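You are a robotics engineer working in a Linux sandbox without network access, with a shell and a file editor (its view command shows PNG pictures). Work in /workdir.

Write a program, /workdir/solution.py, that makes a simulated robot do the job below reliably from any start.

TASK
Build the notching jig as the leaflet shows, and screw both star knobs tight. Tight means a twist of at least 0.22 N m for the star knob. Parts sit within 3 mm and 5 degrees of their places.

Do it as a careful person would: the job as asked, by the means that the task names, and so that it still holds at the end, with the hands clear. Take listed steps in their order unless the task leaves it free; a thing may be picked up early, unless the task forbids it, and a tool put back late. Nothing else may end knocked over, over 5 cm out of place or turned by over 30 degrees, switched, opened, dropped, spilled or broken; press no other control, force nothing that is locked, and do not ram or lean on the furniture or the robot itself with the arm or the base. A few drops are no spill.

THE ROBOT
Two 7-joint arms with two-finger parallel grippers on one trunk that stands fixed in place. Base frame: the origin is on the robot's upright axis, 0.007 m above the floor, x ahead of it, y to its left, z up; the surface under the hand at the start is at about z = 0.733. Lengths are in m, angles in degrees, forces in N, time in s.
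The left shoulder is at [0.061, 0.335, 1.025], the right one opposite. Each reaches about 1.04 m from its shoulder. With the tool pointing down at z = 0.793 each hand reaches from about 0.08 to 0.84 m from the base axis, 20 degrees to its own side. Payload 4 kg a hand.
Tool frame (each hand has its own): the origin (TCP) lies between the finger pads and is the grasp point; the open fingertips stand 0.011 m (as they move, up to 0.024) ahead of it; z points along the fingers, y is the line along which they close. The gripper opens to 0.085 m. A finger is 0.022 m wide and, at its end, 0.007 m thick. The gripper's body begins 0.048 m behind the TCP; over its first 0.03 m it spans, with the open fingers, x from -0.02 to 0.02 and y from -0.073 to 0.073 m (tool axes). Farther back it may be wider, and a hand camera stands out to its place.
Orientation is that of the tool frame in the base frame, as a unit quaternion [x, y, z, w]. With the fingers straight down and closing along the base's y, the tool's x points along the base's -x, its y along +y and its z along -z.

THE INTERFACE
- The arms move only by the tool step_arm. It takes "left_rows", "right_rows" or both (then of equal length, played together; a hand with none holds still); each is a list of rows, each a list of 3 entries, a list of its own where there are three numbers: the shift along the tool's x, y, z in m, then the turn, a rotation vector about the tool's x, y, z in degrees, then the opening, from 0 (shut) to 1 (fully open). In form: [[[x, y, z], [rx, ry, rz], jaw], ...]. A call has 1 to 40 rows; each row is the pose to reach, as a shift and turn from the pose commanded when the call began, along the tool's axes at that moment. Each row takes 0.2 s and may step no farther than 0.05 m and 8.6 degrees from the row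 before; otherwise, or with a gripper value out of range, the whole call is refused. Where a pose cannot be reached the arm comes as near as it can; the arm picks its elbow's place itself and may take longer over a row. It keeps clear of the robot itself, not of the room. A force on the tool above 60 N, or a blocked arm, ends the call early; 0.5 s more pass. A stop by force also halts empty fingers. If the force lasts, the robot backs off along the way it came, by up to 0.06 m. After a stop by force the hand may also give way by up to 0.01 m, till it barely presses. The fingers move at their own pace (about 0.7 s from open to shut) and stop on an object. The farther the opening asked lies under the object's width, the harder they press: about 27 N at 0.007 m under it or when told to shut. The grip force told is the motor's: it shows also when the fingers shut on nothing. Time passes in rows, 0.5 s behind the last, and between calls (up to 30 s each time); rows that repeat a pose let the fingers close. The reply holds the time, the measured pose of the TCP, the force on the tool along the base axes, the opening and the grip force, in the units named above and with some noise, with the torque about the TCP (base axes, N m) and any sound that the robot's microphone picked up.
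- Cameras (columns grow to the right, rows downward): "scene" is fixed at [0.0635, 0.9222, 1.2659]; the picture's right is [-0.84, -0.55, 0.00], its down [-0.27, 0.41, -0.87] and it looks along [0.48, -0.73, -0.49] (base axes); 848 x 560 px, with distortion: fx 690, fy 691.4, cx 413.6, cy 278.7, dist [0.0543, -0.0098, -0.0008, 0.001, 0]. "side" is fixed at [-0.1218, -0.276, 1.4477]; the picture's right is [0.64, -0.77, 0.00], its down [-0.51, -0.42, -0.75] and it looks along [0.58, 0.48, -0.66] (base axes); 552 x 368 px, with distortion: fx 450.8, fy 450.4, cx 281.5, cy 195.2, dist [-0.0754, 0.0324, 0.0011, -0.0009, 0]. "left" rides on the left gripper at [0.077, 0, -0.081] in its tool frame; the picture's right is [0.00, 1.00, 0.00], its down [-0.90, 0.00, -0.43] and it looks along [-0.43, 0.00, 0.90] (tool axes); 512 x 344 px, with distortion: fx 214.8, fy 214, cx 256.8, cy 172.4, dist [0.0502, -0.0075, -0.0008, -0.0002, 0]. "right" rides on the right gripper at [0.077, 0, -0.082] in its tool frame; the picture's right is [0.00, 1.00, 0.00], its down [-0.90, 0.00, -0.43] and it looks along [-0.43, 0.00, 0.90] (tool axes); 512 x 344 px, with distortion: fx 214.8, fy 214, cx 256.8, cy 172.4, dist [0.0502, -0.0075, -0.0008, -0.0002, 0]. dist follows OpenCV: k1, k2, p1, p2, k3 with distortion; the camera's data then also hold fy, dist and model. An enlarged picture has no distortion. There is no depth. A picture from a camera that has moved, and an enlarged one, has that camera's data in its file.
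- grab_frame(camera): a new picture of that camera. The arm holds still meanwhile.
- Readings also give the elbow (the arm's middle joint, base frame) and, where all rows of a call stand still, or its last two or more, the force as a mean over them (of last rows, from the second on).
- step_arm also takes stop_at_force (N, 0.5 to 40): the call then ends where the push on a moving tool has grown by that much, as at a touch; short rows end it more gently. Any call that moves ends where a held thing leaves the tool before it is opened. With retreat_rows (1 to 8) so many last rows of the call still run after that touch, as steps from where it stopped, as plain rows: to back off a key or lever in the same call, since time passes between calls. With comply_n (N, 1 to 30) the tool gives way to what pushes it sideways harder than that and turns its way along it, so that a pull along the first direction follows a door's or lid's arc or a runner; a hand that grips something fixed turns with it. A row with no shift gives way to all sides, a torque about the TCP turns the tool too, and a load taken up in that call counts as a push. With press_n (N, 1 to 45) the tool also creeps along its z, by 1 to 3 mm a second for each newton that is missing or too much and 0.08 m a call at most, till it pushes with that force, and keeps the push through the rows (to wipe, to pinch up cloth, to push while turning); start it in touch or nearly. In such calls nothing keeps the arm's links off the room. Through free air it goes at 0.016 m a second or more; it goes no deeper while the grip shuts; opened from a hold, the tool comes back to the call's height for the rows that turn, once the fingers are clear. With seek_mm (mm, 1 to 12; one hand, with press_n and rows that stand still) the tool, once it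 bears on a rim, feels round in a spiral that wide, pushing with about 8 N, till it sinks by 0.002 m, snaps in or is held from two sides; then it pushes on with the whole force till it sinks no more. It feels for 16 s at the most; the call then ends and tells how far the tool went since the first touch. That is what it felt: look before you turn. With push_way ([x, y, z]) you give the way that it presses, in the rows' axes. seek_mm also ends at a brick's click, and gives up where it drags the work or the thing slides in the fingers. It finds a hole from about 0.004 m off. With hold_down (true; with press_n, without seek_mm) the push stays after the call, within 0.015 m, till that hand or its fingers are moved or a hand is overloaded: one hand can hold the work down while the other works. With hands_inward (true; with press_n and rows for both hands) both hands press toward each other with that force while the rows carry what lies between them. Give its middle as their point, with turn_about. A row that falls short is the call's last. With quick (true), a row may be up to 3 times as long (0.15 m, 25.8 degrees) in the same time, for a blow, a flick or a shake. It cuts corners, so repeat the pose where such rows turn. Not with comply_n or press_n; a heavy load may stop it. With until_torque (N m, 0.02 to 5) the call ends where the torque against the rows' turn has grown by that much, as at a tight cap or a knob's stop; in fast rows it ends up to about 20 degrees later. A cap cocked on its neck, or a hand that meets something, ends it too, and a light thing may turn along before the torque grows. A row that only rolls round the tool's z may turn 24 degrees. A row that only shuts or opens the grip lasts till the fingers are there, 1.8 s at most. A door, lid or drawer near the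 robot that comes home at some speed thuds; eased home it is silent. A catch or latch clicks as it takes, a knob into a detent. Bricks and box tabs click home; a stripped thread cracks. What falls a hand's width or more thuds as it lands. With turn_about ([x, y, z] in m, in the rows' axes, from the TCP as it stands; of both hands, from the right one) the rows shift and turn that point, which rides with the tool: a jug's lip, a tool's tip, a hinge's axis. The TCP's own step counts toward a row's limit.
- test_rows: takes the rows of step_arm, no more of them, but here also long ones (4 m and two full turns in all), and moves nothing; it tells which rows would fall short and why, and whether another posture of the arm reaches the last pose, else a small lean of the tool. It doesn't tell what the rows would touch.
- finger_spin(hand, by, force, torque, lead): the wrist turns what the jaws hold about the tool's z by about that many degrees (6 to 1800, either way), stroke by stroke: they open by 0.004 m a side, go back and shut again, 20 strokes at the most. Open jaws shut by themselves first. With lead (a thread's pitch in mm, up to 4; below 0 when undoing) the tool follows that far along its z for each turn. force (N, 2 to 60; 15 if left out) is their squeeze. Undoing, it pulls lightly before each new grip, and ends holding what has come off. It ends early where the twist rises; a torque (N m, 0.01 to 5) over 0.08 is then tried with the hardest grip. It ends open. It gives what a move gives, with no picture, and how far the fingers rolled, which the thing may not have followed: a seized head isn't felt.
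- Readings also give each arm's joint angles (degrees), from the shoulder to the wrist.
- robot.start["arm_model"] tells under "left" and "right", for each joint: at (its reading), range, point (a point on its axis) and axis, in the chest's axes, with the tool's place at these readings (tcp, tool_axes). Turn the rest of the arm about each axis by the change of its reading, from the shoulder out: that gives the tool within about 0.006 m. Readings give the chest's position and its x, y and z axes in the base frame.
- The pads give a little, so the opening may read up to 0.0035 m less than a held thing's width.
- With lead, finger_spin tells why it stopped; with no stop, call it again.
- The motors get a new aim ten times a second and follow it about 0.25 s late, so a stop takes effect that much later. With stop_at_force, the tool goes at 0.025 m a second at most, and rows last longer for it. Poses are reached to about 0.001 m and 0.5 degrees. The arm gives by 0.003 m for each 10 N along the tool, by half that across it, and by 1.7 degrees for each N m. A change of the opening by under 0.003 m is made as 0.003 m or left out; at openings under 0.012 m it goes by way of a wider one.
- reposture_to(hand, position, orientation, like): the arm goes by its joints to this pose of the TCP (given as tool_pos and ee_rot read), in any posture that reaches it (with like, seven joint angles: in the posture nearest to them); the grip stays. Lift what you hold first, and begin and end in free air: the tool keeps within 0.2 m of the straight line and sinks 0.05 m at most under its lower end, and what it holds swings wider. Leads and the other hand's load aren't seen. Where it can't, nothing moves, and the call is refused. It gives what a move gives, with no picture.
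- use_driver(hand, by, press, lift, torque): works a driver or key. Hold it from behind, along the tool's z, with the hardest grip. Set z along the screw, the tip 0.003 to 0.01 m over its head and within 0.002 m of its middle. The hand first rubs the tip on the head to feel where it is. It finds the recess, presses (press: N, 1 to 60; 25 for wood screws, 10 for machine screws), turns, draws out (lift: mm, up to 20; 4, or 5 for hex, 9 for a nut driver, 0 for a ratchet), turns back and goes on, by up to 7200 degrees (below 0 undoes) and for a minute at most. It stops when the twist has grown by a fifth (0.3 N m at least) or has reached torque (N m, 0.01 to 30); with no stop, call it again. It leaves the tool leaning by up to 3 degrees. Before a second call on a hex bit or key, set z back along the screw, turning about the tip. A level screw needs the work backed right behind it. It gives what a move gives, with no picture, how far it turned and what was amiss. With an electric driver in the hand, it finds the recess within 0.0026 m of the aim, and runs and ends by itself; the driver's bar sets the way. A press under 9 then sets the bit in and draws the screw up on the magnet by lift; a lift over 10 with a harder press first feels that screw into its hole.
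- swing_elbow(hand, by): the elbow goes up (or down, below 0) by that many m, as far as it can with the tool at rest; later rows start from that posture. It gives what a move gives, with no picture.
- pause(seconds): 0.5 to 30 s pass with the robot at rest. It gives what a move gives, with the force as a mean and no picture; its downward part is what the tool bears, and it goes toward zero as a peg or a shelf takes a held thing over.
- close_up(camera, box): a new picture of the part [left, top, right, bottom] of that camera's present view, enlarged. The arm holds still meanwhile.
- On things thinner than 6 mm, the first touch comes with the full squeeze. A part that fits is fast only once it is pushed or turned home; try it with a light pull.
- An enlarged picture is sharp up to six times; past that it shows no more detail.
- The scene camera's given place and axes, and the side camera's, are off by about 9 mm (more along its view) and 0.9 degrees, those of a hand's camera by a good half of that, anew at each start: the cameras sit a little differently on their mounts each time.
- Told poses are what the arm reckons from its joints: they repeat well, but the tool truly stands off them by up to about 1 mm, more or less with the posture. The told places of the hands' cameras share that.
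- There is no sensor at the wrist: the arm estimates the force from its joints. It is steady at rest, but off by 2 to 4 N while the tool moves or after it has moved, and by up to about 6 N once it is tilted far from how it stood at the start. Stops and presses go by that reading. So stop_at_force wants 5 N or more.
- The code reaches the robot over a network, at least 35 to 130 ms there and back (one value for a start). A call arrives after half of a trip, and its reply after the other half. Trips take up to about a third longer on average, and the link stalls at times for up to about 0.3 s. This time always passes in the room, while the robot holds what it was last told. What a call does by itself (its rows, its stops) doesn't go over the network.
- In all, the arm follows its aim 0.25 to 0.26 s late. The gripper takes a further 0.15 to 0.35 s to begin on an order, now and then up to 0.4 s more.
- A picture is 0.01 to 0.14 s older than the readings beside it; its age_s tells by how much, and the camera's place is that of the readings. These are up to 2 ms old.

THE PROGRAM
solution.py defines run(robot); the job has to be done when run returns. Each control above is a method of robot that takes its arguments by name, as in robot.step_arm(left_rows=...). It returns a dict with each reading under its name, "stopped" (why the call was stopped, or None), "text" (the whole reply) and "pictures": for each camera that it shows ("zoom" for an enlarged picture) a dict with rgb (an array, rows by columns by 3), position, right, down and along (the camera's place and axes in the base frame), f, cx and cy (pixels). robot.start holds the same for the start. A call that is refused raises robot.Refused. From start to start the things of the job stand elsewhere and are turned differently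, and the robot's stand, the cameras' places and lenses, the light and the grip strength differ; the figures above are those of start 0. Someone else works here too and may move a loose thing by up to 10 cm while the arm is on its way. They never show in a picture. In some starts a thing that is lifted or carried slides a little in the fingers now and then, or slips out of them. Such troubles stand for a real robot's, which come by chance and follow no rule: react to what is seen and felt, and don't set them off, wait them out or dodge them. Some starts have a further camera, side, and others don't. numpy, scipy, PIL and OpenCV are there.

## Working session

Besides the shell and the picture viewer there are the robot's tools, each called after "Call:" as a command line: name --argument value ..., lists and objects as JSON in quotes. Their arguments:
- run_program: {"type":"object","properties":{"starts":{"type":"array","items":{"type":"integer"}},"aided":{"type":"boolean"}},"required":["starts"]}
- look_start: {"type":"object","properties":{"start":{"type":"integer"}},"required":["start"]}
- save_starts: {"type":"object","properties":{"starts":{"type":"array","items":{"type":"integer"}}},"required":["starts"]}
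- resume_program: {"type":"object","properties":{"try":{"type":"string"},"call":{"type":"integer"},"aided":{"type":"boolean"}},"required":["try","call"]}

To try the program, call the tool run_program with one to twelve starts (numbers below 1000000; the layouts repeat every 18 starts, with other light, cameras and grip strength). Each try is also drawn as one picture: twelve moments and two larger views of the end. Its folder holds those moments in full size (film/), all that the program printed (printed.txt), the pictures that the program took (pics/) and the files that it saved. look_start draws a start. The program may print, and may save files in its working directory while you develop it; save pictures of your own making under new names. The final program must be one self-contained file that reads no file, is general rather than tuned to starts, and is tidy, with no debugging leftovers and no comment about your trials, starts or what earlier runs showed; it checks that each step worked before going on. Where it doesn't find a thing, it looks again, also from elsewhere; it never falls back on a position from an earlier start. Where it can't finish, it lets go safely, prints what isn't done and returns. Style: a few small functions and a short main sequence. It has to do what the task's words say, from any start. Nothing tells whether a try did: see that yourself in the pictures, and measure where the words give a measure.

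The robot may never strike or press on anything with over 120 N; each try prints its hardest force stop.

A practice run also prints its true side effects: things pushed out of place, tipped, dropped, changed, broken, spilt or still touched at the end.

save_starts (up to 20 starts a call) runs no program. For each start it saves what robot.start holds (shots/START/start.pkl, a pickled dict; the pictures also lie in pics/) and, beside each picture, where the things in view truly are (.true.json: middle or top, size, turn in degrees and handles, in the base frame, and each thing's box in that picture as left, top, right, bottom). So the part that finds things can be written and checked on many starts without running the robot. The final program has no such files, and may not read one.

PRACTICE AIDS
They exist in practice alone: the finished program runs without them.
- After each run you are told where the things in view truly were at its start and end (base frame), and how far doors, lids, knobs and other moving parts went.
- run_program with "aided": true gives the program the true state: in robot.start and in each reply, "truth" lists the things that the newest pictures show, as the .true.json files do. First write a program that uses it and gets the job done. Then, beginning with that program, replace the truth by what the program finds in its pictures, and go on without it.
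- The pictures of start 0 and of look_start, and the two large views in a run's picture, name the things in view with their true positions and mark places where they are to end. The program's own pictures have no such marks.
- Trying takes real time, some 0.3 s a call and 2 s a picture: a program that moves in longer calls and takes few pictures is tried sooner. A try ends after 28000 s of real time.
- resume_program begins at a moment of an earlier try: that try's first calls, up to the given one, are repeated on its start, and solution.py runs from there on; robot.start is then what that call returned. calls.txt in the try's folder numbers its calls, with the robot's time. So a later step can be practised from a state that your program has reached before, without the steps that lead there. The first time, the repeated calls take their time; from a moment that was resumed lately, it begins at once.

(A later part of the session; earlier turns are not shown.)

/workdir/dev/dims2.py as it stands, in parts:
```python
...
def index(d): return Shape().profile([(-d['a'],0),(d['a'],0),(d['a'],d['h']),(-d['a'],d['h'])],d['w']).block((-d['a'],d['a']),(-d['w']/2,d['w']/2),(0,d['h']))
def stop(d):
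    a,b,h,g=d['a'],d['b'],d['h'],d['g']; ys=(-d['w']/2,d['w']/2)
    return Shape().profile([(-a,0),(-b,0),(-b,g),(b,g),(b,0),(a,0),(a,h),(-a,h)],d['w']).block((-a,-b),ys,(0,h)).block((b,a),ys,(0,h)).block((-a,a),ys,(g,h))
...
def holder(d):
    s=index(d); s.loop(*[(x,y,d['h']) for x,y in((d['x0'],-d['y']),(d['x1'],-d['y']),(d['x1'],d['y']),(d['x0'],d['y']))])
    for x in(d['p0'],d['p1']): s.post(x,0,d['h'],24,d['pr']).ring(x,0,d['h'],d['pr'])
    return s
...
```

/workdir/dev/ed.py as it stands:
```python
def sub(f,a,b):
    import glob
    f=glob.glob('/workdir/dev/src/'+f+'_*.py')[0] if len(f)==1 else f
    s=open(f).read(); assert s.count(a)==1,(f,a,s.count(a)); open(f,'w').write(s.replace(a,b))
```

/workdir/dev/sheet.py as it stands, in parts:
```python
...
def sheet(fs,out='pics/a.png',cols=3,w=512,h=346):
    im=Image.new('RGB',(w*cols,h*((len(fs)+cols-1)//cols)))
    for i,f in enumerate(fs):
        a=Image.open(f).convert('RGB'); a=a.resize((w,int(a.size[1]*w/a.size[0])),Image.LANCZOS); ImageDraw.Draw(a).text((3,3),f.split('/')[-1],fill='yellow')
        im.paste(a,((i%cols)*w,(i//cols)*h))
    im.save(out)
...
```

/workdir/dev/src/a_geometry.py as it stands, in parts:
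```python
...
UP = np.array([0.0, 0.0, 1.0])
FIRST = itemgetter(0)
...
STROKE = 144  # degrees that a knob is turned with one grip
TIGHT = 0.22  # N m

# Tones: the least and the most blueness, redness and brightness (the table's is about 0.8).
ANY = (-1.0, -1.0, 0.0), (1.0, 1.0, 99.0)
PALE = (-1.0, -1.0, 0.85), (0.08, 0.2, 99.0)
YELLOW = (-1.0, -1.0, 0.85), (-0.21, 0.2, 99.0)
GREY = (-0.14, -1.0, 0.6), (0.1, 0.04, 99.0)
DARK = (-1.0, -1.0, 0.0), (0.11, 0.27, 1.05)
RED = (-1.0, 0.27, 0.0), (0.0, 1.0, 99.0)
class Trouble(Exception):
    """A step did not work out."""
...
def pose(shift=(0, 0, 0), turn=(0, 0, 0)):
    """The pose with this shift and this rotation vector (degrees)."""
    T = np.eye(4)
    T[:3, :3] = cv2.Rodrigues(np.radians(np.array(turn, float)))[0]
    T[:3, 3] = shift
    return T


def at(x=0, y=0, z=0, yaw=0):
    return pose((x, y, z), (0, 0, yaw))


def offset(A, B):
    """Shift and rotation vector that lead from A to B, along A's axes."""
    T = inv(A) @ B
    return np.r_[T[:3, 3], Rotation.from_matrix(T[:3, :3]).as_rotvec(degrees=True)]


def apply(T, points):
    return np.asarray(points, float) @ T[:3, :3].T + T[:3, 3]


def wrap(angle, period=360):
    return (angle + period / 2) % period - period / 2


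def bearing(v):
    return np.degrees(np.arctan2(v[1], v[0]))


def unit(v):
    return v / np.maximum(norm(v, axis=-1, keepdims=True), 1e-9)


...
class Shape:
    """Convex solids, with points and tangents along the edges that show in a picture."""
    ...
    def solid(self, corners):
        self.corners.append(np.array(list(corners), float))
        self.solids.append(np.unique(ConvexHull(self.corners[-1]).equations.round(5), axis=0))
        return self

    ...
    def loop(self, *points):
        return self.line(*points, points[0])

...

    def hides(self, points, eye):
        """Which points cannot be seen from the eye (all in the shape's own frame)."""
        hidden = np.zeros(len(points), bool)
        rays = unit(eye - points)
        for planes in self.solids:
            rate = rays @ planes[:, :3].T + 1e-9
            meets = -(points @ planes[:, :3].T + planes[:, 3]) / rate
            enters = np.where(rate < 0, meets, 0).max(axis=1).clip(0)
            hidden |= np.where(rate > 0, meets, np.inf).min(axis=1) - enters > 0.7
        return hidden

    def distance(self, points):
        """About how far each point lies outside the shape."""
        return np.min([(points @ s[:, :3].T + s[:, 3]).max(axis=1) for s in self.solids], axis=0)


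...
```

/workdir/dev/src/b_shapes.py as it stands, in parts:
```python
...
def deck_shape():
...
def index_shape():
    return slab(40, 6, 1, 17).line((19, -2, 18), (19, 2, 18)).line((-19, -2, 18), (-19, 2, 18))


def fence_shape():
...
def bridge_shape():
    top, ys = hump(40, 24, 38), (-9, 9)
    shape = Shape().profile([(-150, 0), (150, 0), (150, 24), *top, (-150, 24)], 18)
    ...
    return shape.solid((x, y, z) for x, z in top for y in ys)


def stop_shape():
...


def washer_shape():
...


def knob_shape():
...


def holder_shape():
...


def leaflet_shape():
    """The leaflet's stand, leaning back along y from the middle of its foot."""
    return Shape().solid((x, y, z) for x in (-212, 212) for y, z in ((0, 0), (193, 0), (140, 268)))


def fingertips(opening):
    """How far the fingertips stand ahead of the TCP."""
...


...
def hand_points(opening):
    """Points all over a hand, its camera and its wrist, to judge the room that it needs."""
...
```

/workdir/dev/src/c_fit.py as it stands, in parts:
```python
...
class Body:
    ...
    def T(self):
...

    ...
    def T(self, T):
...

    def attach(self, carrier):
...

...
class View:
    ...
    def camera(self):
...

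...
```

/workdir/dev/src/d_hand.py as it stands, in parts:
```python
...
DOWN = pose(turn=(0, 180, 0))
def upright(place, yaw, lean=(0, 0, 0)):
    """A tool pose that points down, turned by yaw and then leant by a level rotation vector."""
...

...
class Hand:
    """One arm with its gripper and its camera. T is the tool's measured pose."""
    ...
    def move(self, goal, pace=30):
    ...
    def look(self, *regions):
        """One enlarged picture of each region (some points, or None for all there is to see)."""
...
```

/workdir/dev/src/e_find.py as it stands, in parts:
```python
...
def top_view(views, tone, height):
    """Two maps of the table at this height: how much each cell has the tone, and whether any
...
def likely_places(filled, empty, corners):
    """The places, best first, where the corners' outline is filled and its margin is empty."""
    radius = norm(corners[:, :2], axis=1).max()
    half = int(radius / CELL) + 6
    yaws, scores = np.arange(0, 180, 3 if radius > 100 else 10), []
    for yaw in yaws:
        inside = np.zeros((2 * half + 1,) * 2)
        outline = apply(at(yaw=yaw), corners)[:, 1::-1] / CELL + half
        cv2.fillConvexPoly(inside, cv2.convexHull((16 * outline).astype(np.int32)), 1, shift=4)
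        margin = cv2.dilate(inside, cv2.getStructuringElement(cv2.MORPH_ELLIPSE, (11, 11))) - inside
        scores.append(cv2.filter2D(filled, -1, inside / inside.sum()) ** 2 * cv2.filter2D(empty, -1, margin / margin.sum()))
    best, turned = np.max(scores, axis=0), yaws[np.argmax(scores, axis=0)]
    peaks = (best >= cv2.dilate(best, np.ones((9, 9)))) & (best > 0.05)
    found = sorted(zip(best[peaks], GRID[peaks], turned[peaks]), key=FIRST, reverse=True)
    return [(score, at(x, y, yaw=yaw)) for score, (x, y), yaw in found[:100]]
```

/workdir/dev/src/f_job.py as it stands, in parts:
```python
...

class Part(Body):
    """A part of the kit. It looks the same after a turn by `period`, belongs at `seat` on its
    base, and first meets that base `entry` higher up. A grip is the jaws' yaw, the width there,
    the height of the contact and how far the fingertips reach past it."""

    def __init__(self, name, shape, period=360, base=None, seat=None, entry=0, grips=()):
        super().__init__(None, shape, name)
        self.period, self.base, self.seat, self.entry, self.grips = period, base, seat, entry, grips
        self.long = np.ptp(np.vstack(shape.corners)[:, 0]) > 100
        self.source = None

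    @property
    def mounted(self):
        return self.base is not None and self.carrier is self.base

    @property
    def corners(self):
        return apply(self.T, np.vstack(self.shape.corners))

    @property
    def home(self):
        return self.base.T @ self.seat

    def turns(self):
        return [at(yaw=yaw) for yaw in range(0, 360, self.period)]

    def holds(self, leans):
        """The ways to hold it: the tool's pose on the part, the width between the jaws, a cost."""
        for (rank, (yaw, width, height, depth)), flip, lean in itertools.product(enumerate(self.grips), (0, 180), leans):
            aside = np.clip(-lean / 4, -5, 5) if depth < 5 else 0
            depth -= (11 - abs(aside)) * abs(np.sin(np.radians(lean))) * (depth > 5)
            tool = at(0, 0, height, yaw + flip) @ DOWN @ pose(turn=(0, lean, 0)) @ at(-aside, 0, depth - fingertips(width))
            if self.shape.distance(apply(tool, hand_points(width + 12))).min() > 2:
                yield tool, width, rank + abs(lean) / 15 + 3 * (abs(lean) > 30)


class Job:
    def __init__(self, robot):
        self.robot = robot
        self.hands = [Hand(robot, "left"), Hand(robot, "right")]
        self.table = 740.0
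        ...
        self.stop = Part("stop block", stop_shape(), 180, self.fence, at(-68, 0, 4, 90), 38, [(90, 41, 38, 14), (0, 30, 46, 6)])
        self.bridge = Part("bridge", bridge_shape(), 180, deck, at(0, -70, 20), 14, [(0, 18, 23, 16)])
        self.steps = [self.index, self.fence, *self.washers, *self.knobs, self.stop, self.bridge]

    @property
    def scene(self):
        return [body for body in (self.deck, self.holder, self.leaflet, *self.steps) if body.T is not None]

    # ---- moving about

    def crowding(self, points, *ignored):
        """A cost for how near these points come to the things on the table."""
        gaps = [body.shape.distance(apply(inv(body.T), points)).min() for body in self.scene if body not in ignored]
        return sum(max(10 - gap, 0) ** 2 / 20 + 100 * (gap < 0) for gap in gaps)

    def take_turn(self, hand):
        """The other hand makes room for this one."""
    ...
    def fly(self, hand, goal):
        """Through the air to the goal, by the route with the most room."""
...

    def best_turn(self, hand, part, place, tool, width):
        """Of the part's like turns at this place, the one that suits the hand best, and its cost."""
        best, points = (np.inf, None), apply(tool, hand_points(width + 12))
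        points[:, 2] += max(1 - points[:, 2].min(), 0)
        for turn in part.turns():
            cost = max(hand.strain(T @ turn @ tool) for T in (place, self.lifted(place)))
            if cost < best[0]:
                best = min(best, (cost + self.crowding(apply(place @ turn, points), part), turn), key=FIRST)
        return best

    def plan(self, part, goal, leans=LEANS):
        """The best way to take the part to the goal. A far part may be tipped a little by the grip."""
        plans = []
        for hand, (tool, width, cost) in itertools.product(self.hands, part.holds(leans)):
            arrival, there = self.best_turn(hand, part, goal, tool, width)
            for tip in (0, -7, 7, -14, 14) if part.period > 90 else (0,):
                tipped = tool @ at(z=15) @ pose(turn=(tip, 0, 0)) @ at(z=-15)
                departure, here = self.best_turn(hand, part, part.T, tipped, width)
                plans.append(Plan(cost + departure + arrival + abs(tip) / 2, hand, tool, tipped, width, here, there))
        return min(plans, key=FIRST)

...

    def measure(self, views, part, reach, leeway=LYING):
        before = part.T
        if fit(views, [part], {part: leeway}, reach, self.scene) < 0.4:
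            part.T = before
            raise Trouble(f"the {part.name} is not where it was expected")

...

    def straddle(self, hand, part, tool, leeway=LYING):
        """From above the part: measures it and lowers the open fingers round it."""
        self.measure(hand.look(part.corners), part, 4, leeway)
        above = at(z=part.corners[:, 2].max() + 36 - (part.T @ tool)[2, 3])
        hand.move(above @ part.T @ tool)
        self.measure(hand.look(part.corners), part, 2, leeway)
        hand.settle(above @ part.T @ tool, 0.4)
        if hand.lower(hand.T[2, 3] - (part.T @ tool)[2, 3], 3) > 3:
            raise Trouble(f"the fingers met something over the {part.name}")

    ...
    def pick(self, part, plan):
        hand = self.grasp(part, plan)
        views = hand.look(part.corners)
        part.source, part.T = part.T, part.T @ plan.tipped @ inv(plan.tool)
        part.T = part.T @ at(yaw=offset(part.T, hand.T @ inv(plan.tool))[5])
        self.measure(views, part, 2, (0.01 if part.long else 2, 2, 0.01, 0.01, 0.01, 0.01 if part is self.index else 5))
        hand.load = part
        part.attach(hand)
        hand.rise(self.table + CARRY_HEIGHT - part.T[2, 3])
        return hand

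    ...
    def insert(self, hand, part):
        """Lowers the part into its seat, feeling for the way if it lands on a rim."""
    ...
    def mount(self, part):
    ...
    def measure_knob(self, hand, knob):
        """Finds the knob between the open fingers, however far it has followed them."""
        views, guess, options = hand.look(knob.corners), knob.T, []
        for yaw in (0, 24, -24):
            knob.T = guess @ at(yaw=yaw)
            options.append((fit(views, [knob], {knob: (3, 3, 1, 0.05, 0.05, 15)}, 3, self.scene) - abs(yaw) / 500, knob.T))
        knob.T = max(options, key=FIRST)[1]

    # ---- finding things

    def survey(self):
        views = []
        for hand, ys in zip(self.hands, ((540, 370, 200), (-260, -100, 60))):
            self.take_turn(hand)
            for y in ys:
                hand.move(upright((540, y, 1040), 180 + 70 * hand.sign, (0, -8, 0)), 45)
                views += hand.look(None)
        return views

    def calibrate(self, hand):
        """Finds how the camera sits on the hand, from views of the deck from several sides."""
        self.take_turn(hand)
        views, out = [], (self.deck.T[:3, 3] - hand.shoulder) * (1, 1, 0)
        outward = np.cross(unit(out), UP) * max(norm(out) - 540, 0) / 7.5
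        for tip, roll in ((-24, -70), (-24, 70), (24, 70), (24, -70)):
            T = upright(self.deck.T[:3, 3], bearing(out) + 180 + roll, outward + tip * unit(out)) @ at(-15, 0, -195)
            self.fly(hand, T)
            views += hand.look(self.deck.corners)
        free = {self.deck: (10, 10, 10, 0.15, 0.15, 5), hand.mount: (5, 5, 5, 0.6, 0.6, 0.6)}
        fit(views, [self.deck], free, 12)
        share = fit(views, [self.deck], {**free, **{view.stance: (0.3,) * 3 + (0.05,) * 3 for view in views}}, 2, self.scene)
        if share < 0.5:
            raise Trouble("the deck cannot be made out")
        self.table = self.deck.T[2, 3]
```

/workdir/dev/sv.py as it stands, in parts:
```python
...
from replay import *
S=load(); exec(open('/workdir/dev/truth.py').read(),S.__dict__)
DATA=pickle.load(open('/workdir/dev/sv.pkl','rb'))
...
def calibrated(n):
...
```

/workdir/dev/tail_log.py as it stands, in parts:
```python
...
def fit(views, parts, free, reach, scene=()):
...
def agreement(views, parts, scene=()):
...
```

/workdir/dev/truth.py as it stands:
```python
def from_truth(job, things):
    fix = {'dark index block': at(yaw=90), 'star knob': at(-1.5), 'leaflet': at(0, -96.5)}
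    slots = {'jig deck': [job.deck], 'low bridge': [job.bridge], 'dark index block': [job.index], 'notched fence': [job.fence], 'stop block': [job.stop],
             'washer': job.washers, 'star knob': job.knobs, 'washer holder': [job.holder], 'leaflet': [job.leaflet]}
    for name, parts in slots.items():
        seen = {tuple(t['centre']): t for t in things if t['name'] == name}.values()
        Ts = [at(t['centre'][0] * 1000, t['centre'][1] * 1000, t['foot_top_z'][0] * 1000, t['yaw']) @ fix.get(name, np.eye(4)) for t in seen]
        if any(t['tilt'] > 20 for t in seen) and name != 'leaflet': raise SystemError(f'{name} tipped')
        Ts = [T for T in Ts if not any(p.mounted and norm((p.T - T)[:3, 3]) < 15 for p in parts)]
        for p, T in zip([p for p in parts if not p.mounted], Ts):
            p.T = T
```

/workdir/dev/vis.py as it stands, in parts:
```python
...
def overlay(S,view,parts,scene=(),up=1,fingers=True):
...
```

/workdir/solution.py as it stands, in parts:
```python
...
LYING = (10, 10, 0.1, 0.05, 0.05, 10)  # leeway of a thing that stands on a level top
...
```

```bash
cd /workdir && cp -r dev/src /tmp/src_022 && python3 - <<'EOF'
import sys,re; sys.path.insert(0,'dev')
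from ed import sub
s=open('dev/src/f_job.py').read()
a=s.index('class Part('); b=s.index('    # ---- moving about')
s=s[:a]+'''class Part(Body):
    """A part of the kit. It is widest at the height `waist`, looks the same after a turn by
    `period`, and comes to lie by one of the turns in `falls` if it tips over."""

    def __init__(self, name, shape, tone, waist, period=360, falls=()):
        super().__init__(None, shape, name)
        self.tone, self.waist, self.period, self.falls = tone, waist, period, falls
        self.outline = np.vstack(shape.corners)
        self.long = np.ptp(self.outline[:, 0]) > 100
        self.base = self.seat = self.entry = self.grips = self.source = None

    def goes(self, base, seat, entry, *grips):
        """It belongs at `seat` on its base, and first meets that base `entry` higher up. A grip is
        the jaws' yaw, the width there, the height of the contact and the fingertips' reach past it."""
        self.base, self.seat, self.entry, self.grips = base, seat, entry, grips
        return self

    @property
    def mounted(self):
        return self.base is not None and self.carrier is self.base

    @property
    def corners(self):
        return apply(self.T, self.outline)

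    @property
    def home(self):
        return self.base.T @ self.seat

    @property
    def fallen(self):
        return self.T[2, 2] < 0.7

    @property
    def leeway(self):
        """It may shift and turn on the level top that it lies on."""
        up = self.T[2, :3] ** 2
        return np.r_[10.1 - 10 * up, 0.05 + 10 * up]

    def turns(self):
        return [at(yaw=yaw) for yaw in range(0, 360, self.period)]

    def rests(self):
        """Its poses on a level top, each centred over the origin."""
        for turn in ((0, 0, 0), *self.falls):
            corners = apply(pose(turn=turn), self.outline)
            yield pose(-corners.min(axis=0) - np.ptp(corners, axis=0) * (0.5, 0.5, 0), turn)

    def holds(self, leans):
        """The ways to hold it: the tool's pose on the part, the width between the jaws, a cost."""
        for (rank, (yaw, width, height, depth)), flip, lean in itertools.product(enumerate(self.grips), (0, 180), leans):
            aside = np.clip(-lean / 4, -5, 5) if depth < 5 else 0
            depth -= (11 - abs(aside)) * abs(np.sin(np.radians(lean))) * (depth > 5)
            tool = at(0, 0, height, yaw + flip) @ DOWN @ pose(turn=(0, lean, 0)) @ at(-aside, 0, depth - fingertips(width))
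            if self.shape.distance(apply(tool, hand_points(width + 12))).min() > 2:
                yield tool, width, rank + abs(lean) / 15 + 3 * (abs(lean) > 30)

    def slanted_holds(self):
        """Holds on the axis that it fell about, clear of the ground as it lies and as it will stand."""
        up = self.T[2, :3]
        width = round(np.ptp(apply(at(yaw=-bearing(up)), self.outline)[:, 1]))
        for lean, flip in itertools.product((30, 37, 45, 53), (0, 180)):
            tool = at(0, 0, self.waist, bearing(up)) @ pose(turn=(0, lean, 0)) @ at(yaw=flip) @ DOWN @ at(z=8 - fingertips(width))
            for way in (UP, up):
                depth = (self.outline @ way).min() + 0.7 - (apply(tool, hand_points(width)) @ way).min()
                tool = at(*way * max(depth, 0)) @ tool
            yield tool, width, abs(lean - 37) / 30


class Job:
    def __init__(self, robot):
        self.robot = robot
        self.hands = [Hand(robot, "left"), Hand(robot, "right")]
        self.table, self.calibrated, self.surveys = 740.0, False, 0
        deck = self.deck = Part("deck", deck_shape(), PALE, 14)
        self.holder = Part("washer holder", holder_shape(), YELLOW, 7)
        self.leaflet = Part("leaflet", leaflet_shape(), ANY, 3)
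        self.index = Part("index block", index_shape(), DARK, 9, 180, [(90, 0, 0)])
        self.index.goes(deck, at(52, 48, 14, 90), 6, (0, 6, 14, 6))
        self.fence = Part("fence", fence_shape(), YELLOW, 23).goes(deck, at(0, 58, 20), 53.2, (0, 20, 46, 17))
        self.washers = [Part("washer", washer_shape(), GREY, 2, 20)
                        .goes(deck, at(x, 58, 62), 11.2, (0, 24, 1.5, 4), (0, 24, 1.5, 0.6)) for x in (-125, 125)]
        self.knobs = [Part("star knob", knob_shape(), DARK, 19, 72, [(0, -58, 0), (0, -90, 0)])
                      .goes(deck, at(x, 58, 65), 8.2, (90, 37, 19, 13)) for x in (-125, 125)]
        self.stop = Part("stop block", stop_shape(), RED, 39, 180, [(90, 0, 0), (0, 90, 0)])
        self.stop.goes(self.fence, at(-68, 0, 4, 90), 38, (90, 41, 38, 14), (0, 30, 46, 6))
        self.bridge = Part("bridge", bridge_shape(), YELLOW, 12, 180).goes(deck, at(0, -70, 20), 14, (0, 18, 23, 16))
        self.steps = [self.index, self.fence, *self.washers, *self.knobs, self.stop, self.bridge]

    @property
    def scene(self):
        return [body for body in (self.deck, self.holder, self.leaflet, *self.steps) if body.local is not None]

'''+s[b:]
a=s.index('    # ---- finding things')
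s=s[:a]+'''    # ---- finding things

    def look_down(self, hand, x, y, *regions):
        """Takes the camera over this spot, or as near as the arm reaches, and looks."""
        self.take_turn(hand)
        out = np.array([x, y + 70 * hand.sign]) - hand.shoulder[:2]
        place = hand.shoulder[:2] + unit(out) * np.clip(norm(out), 300, 640)
        hand.opening = 85
        hand.move(upright((*place, 1040), 180 + 70 * hand.sign, (0, -8, 0)), 45)
        return hand.look(*regions)

    def survey(self):
        """Views of the whole table along a zigzag, which runs the other way each time."""
        self.surveys += 1
        return [view for hand, ys in zip(self.hands, ((520, 400, 280, 160), (-260, -150, -40, 70)))
                for k, y in enumerate(ys) for view in self.look_down(hand, (660, 380)[(k + self.surveys) % 2], y, None)]

    def calibrate(self, hand):
        """Finds how the camera sits on the hand, from views of the deck from several sides."""
        self.take_turn(hand)
        deck, views, options = self.deck, [], []
        guess, out = deck.T, (deck.T[:3, 3] - hand.shoulder) * (1, 1, 0)
        outward = np.cross(unit(out), UP) * max(norm(out) - 540, 0) / 7.5
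        for tip, roll in ((-24, -70), (-24, 70), (24, 70), (24, -70)):
            self.fly(hand, upright(guess[:3, 3], bearing(out) + 180 + roll, outward + tip * unit(out)) @ at(-15, 0, -195))
            views += hand.look(deck.corners)
        free = {deck: (10, 10, 10, 0.15, 0.15, 5), hand.mount: (5, 5, 5, 0.6, 0.6, 0.6)}
        stances = {view.stance: (0.3, 0.3, 0.3, 0.05, 0.05, 0.05) for view in views}
        for yaw in (0, 180):
            deck.T, hand.mount.T = guess @ at(yaw=yaw), hand.told_mount
            fit(views, [deck], free, 12)
            options.append((fit(views, [deck], free, 3), deck.T, hand.mount.T))
        _, deck.T, hand.mount.T = max(options, key=FIRST)
        if fit(views, [deck], {**free, **stances}, 2) < 0.5:
            hand.mount.T = hand.told_mount
            raise Trouble("the deck cannot be made out")
        self.table = deck.T[2, 3]

    def guesses(self, part, views, ground=None):
        """Poses that suit the part's colour and outline, on the table or on top of another thing."""
        level = self.table + (ground.shape.corners[0][:, 2].max() if ground else 0)
        for rest in part.rests():
            waist = apply(at(z=level) @ rest, [(0, 0, part.waist)])
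            toned, empty = top_view(views, part.tone, waist[0, 2])
            maps = (toned, 1 - toned) if ground else ((1 - empty + toned * (1 - empty / 2)) / 2, empty)
            places = [place for place in likely_places(*maps, apply(rest, part.outline))
                      if not any(body.gap(apply(place, waist)) < 0 for body in self.scene if body is not part)
                      and (not ground or ground.gap(apply(place, [(0, 0, level)])) < 1 + 150 * part.long)]
            for place, yaw in itertools.product(places[:4], (0, part.period / 2 if rest[2, 2] > 0.9 else 180)):
                yield place @ at(z=level, yaw=yaw) @ rest

    def rank(self, part, views, guesses):
        """The guesses fitted to the views nearest to them, best first, each with its agreement."""
        options, twins = [], [body for body in self.scene if body.name == part.name and body is not part]
        for part.T in guesses:
            near = sorted(views, key=lambda view: norm(view.camera[:3, 3] - part.T[:3, 3]))[:4]
            share = fit(near, [part], {part: part.leeway}, 12 if part.long else 5, self.scene)
            if all(norm((twin.T - part.T)[:3, 3]) > 20 for twin in twins):
                options.append((share, part.T))
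        return sorted(options, key=FIRST, reverse=True)

    def find(self, part, views):
        """Finds the part in the views, with a closer look if it is in doubt or has fallen over."""
        part.attach(None)
        known = [] if part.T is None else [part.T]
        if part in self.washers and self.holder.T is not None:
            known += [self.holder.T @ at(x, 0, 24) for x in (-52, 2)]
        options = self.rank(part, views, known)
        if not options or options[0][0] < SURE:
            options = self.rank(part, views, [*known, *self.guesses(part, views)])
        share, part.T = options[0] if options else (0, None)
        if part.base and (share < SURE or part.fallen):
            tops = [T for ground in (self.deck, self.holder) if ground in self.scene for T in self.guesses(part, views, ground)]
            share, part.T = self.inspect(part, sorted(options + self.rank(part, views, tops), key=FIRST, reverse=True))
        if share < 0.4:
            part.T = None

    def inspect(self, part, options):
        """Looks closely at the most likely places, from two sides, and picks the pose that fits best."""
        best = (0, None)
        for _ in range(3):
            if not options or best[0] > SURE:
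                break
            part.T = options[0][1]
            x, y, _ = place = part.T[:3, 3]
            hand = min(self.hands, key=lambda hand: norm(hand.shoulder - place))
            views = [self.look_down(hand, x + shift, y + shift, part.corners)[0] for shift in (-60, 60)]
            best = max([best, *self.rank(part, views, [T for _, T in options if norm(T[:3, 3] - place) < 60])], key=FIRST)
            options = [option for option in options if norm(option[1][:3, 3] - place) >= 60]
        return best

    def take_stock(self):
        """Looks over the table and finds everything that is not built in yet."""
        views, deck = self.survey(), self.deck.T
        if self.calibrated:
            self.find(self.deck, views)
        else:
            self.deck.T = next(self.guesses(self.deck, views), None)
        if self.deck.T is None:
            self.deck.T = deck
            raise Trouble("the deck was not found")
        if not self.calibrated:
            for hand in self.hands[::-1]:
                self.calibrate(hand)
            self.calibrated = True
        for part in (self.leaflet, self.holder, *self.steps[::-1]):
            if not part.mounted:
                self.find(part, views)

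'''
open('dev/src/f_job.py','w').write(s)
sub('a','''TIGHT = 0.22  # N m
''','''TIGHT = 0.22  # N m
SURE = 0.65  # share of a part's edges that has to show to leave no doubt
''')
sub('a','YELLOW = (-1.0, -1.0, 0.85)','YELLOW = (-1.0, -1.0, 0.6)')
sub('b','''    """The leaflet's stand, leaning back along y from the middle of its foot."""
    return Shape().solid((x, y, z) for x in (-212, 212) for y, z in ((0, 0), (193, 0), (140, 268)))''',
'''    """The leaflet on its stand, leaning back along y."""
    shape = Shape().loop((-210, -96, 0), (210, -96, 0), (210, 38, 265), (-210, 38, 265))
    return shape.solid((x, y, z) for x in (-210, 210) for y, z in ((-96, 0), (96, 0), (38, 265)))''')
sub('e','''    return [(score, at(x, y, yaw=yaw)) for score, (x, y), yaw in found[:100]]''','''    return [at(x, y, yaw=yaw) for _, (x, y), yaw in found[:100]]''')
sub('c','''    def hides(self, points, eye):
        back''','''    def gap(self, points):
        return self.shape.distance(apply(inv(self.T), points)).min()

    def hides(self, points, eye):
        back''')
sub('f','''        gaps = [body.shape.distance(apply(inv(body.T), points)).min() for body in self.scene if body not in ignored]
        return sum(max(10 - gap, 0) ** 2 / 20 + 100 * (gap < 0) for gap in gaps)''','''        gaps = [body.gap(points) for body in self.scene if body not in ignored]
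        return sum(max(10 - gap, 0) ** 2 / 20 + 100 * (gap < 0) for gap in gaps) + 100 * (points[:, 2].min() < self.table)''')
sub('f','''A cost for how near these points come to the things on the table.''','''A cost for how near these points come to the table and the things on it.''')
sub('f','''    def best_turn(self, hand, part, place, tool, width):
        """Of the part's like turns at this place, the one that suits the hand best, and its cost."""
        best, points = (np.inf, None), apply(tool, hand_points(width + 12))
        points[:, 2] += max(1 - points[:, 2].min(), 0)
''','''    def best_turn(self, hand, part, place, tool, width, arriving=False):
        """Of the part's like turns at this place, the one that suits the hand best, and its cost.
        Arriving, the fingertips go no lower than the seat."""
        best, points = (np.inf, None), apply(tool, hand_points(width + 12))
        points[:, 2] += max(1 - points[:, 2].min(), 0) * arriving
''')
sub('f','''        for hand, (tool, width, cost) in itertools.product(self.hands, part.holds(leans)):
            arrival, there = self.best_turn(hand, part, goal, tool, width)
            for tip in (0, -7, 7, -14, 14) if part.period > 90 else (0,):''','''        holds = part.slanted_holds() if part.fallen else part.holds(leans)
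        for hand, (tool, width, cost) in itertools.product(self.hands, holds):
            arrival, there = self.best_turn(hand, part, goal, tool, width, arriving=True)
            for tip in (0, -7, 7, -14, 14) if part.period > 90 and not part.fallen else (0,):''')
sub('f','''    def measure(self, views, part, reach, leeway=LYING):
        before = part.T
        if fit(views, [part], {part: leeway}, reach, self.scene) < 0.4:''','''    def measure(self, views, part, reach, leeway=None):
        before = part.T
        if fit(views, [part], {part: leeway or part.leeway}, reach, self.scene) < 0.4:''')
sub('f','def straddle(self, hand, part, tool, leeway=LYING)','def straddle(self, hand, part, tool, leeway=None)')
sub('f','''        self.measure(views, part, 2, (0.01 if part.long else 2, 2, 0.01, 0.01, 0.01, 0.01 if part is self.index else 5))
''','''        leeway = np.minimum(part.leeway, (0.01 if part.long else 2, 2, 2, 5, 5, 0.01 if part is self.index else 5))
        fit(views, [part], {part: leeway}, 2, self.scene)
''')
sub('dev/truth.py',", 'leaflet': at(0, -96.5)","")
EOF
cat > dev/findtest.py <<'EOF'
import sys,time; sys.path.insert(0,'/workdir/dev')
from sv import *
np.set_printoptions(precision=1,suppress=True)
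rank=S.Job.rank; last={}
def r(self,part,views,g):
    o=rank(self,part,views,g); last[part]=last.get(part,[])+o; return o
S.Job.rank=r
S.Job.inspect=lambda self,part,o:(print('INSPECT',part.name,end=' '),o[0] if o else (0,None))[1]
for n in sys.argv[1:] or DATA:
    job,true,views,_=calibrated(n); views=views[:-8]; job.deck.T=true.deck.T; job.calibrated=True; job.survey=lambda:views; t=time.time(); job.take_stock(); out=[]
    for p in (job.deck,job.leaflet,job.holder,*job.steps):
        if p.T is None: out.append(p.name+' MISSING'); continue
        tr=[q.T for q in true.scene if q.name==p.name] or [p.T]
        def err(T):
            o=min((S.offset(Q,T) for Q in tr),key=lambda o:np.linalg.norm(o[:3])); return np.linalg.norm(o[:3]),abs(S.wrap(o[5],p.period))*(p.period>20)+np.linalg.norm(o[3:5])
        good=[q for q,T in last[p] if err(T)[0]<6 and err(T)[1]<12]; bad=[q for q,T in last[p] if not(err(T)[0]<6 and err(T)[1]<12)]; e=err(p.T)
        out.append(f"{p.name[:3]} {100*max(good,default=0):.0f}/{100*max(bad,default=0):.0f}"+(f" [{e[0]:.0f}mm {e[1]:.0f}°]" if e[0]>2.5 or e[1]>4 else ''))
    print(n,f'{time.time()-t:.0f}s','|'.join(out))
EOF
python3 dev/findtest.py
```

```text
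19_0 21s dec 86/0|lea 45/20|was 86/77|ind 87/66|fen 83/61|was 92/0|was 93/0|sta 78/30|sta 88/47|sto 92/52|bri 78/39
21_1 20s dec 94/0|lea 53/19|was 83/70|ind 84/56 [4mm 2°]|fen 92/68|was 98/0|was 99/0|sta 78/51|sta 80/56|sto 89/46|bri 89/41
INSPECT fence 21_2 26s dec 81/0|lea 66/57|was 79/69|ind 85/35|fen 61/53|was 81/0|was 84/0|sta 71/55|sta 76/55|sto 81/51|bri 67/34
21_3 21s dec 92/0|lea 74/48 [4mm 0°]|was 80/80|ind 76/47|fen 85/73|was 85/0|was 87/0 [3mm 0°]|sta 78/56 [3mm 1°]|sta 86/56 [3mm 1°]|sto 91/41 [3mm 1°]|bri 78/47
21_4 20s dec 75/0|lea 65/12|was 87/69|ind 86/56|fen 87/59|was 95/0|was 96/0|sta 76/51|sta 86/51|sto 85/46|bri 73/37
21_5 20s dec 86/0|lea 87/20 [4mm 0°]|was 91/81|ind 93/31|fen 92/77|was 92/0|was 94/0|sta 77/63|sta 78/63|sto 87/55|bri 81/53
21_6 18s dec 82/0|lea 48/32|was 86/71|ind 85/63|fen 82/66|was 92/0|was 95/0|sta 75/51|sta 77/57|sto 94/55|bri 91/41
22_7 19s dec 79/0|lea 56/32|was 80/74|ind 78/52|fen 91/67|was 91/0|was 98/0|sta 74/50|sta 80/50|sto 88/47|bri 86/49
22_8 19s dec 83/0|lea 79/42 [3mm 0°]|was 83/69|ind 85/50|fen 92/69|was 96/0|was 98/0|sta 77/46|sta 81/46|sto 83/44|bri 90/40
22_9 19s dec 81/0|lea 42/42 [405mm 99°]|was 82/71|ind 72/50|fen 88/70|was 98/0|was 99/0|sta 72/45|sta 83/45|sto 95/47|bri 86/35
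22_10 20s dec 77/0|lea 55/30|was 89/78|ind 82/55|fen 87/64|was 92/0|was 94/0|sta 77/48|sta 80/56|sto 83/43|bri 89/53
22_11 20s dec 83/0|lea 42/19|was 89/80|ind 82/67|fen 86/67|was 93/0|was 94/0|sta 81/46|sta 87/46|sto 92/54|bri 81/46
22_12 20s dec 77/0|lea 51/24|was 91/78|ind 75/58|fen 68/58|was 91/0|was 97/0|sta 81/44 [3mm 1°]|sta 82/46|sto 80/44|bri 72/38
22_13 19s dec 89/0|lea 68/34 [4mm 0°]|was 92/77|ind 92/60 [3mm 2°]|fen 90/72|was 98/0|was 99/0|sta 82/51|sta 88/51|sto 83/54|bri 91/44 [3mm 0°]
22_14 19s dec 74/0|lea 76/20|was 78/76|ind 82/34|fen 82/61|was 85/0|was 86/0|sta 71/44|sta 78/54|sto 81/47|bri 80/36
22_15 19s dec 71/0|lea 56/15|was 76/62|ind 73/57|fen 73/71|was 95/0|was 97/0|sta 65/52|sta 71/52 [3mm 0°]|sto 97/57|bri 78/41
22_16 21s dec 89/0|lea 66/28|was 73/74 [1mm 180°]|ind 85/51|fen 87/73|was 0/83 [305mm 0°]|was 96/32|sta 78/50|sta 81/50|sto 86/55|bri 88/44
22_17 20s dec 72/0|lea 64/21|was 90/73|ind 79/56|fen 81/57|was 91/0|was 95/0|sta 77/48|sta 81/48|sto 88/46|bri 80/33
```

```bash
cd /workdir && cat > /tmp/t3.py <<'EOF'
import sys,time; sys.path.insert(0,'/workdir/dev')
from sv import *; import vis
np.set_printoptions(precision=1,suppress=True)
S.Job.inspect=lambda self,part,o:(print('INSPECT',part.name,end=' '),o[0] if o else (0,None))[1]
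job,true,views,_=calibrated('22_16'); views=views[:-8]; job.deck.T=true.deck.T; job.calibrated=True; job.survey=lambda:views; job.take_stock()
print([w.T[:3,3] for w in job.washers])
ims=[vis.overlay(S,v,job.scene,fingers=False) for v in views[2:5]]
job,true,views,_=calibrated('22_9')
S.fit(views[:6],[true.leaflet],{true.leaflet:true.leaflet.leeway},6)
ims+=[vis.overlay(S,v,[true.leaflet],fingers=False) for v in (views[1],views[3],views[4])]
vis.sheet(ims)
EOF
python3 /tmp/t3.py
```

```text
[array([813.1, 154.7, 748.1]), array([ 602. , -134.7,  772. ])]
```

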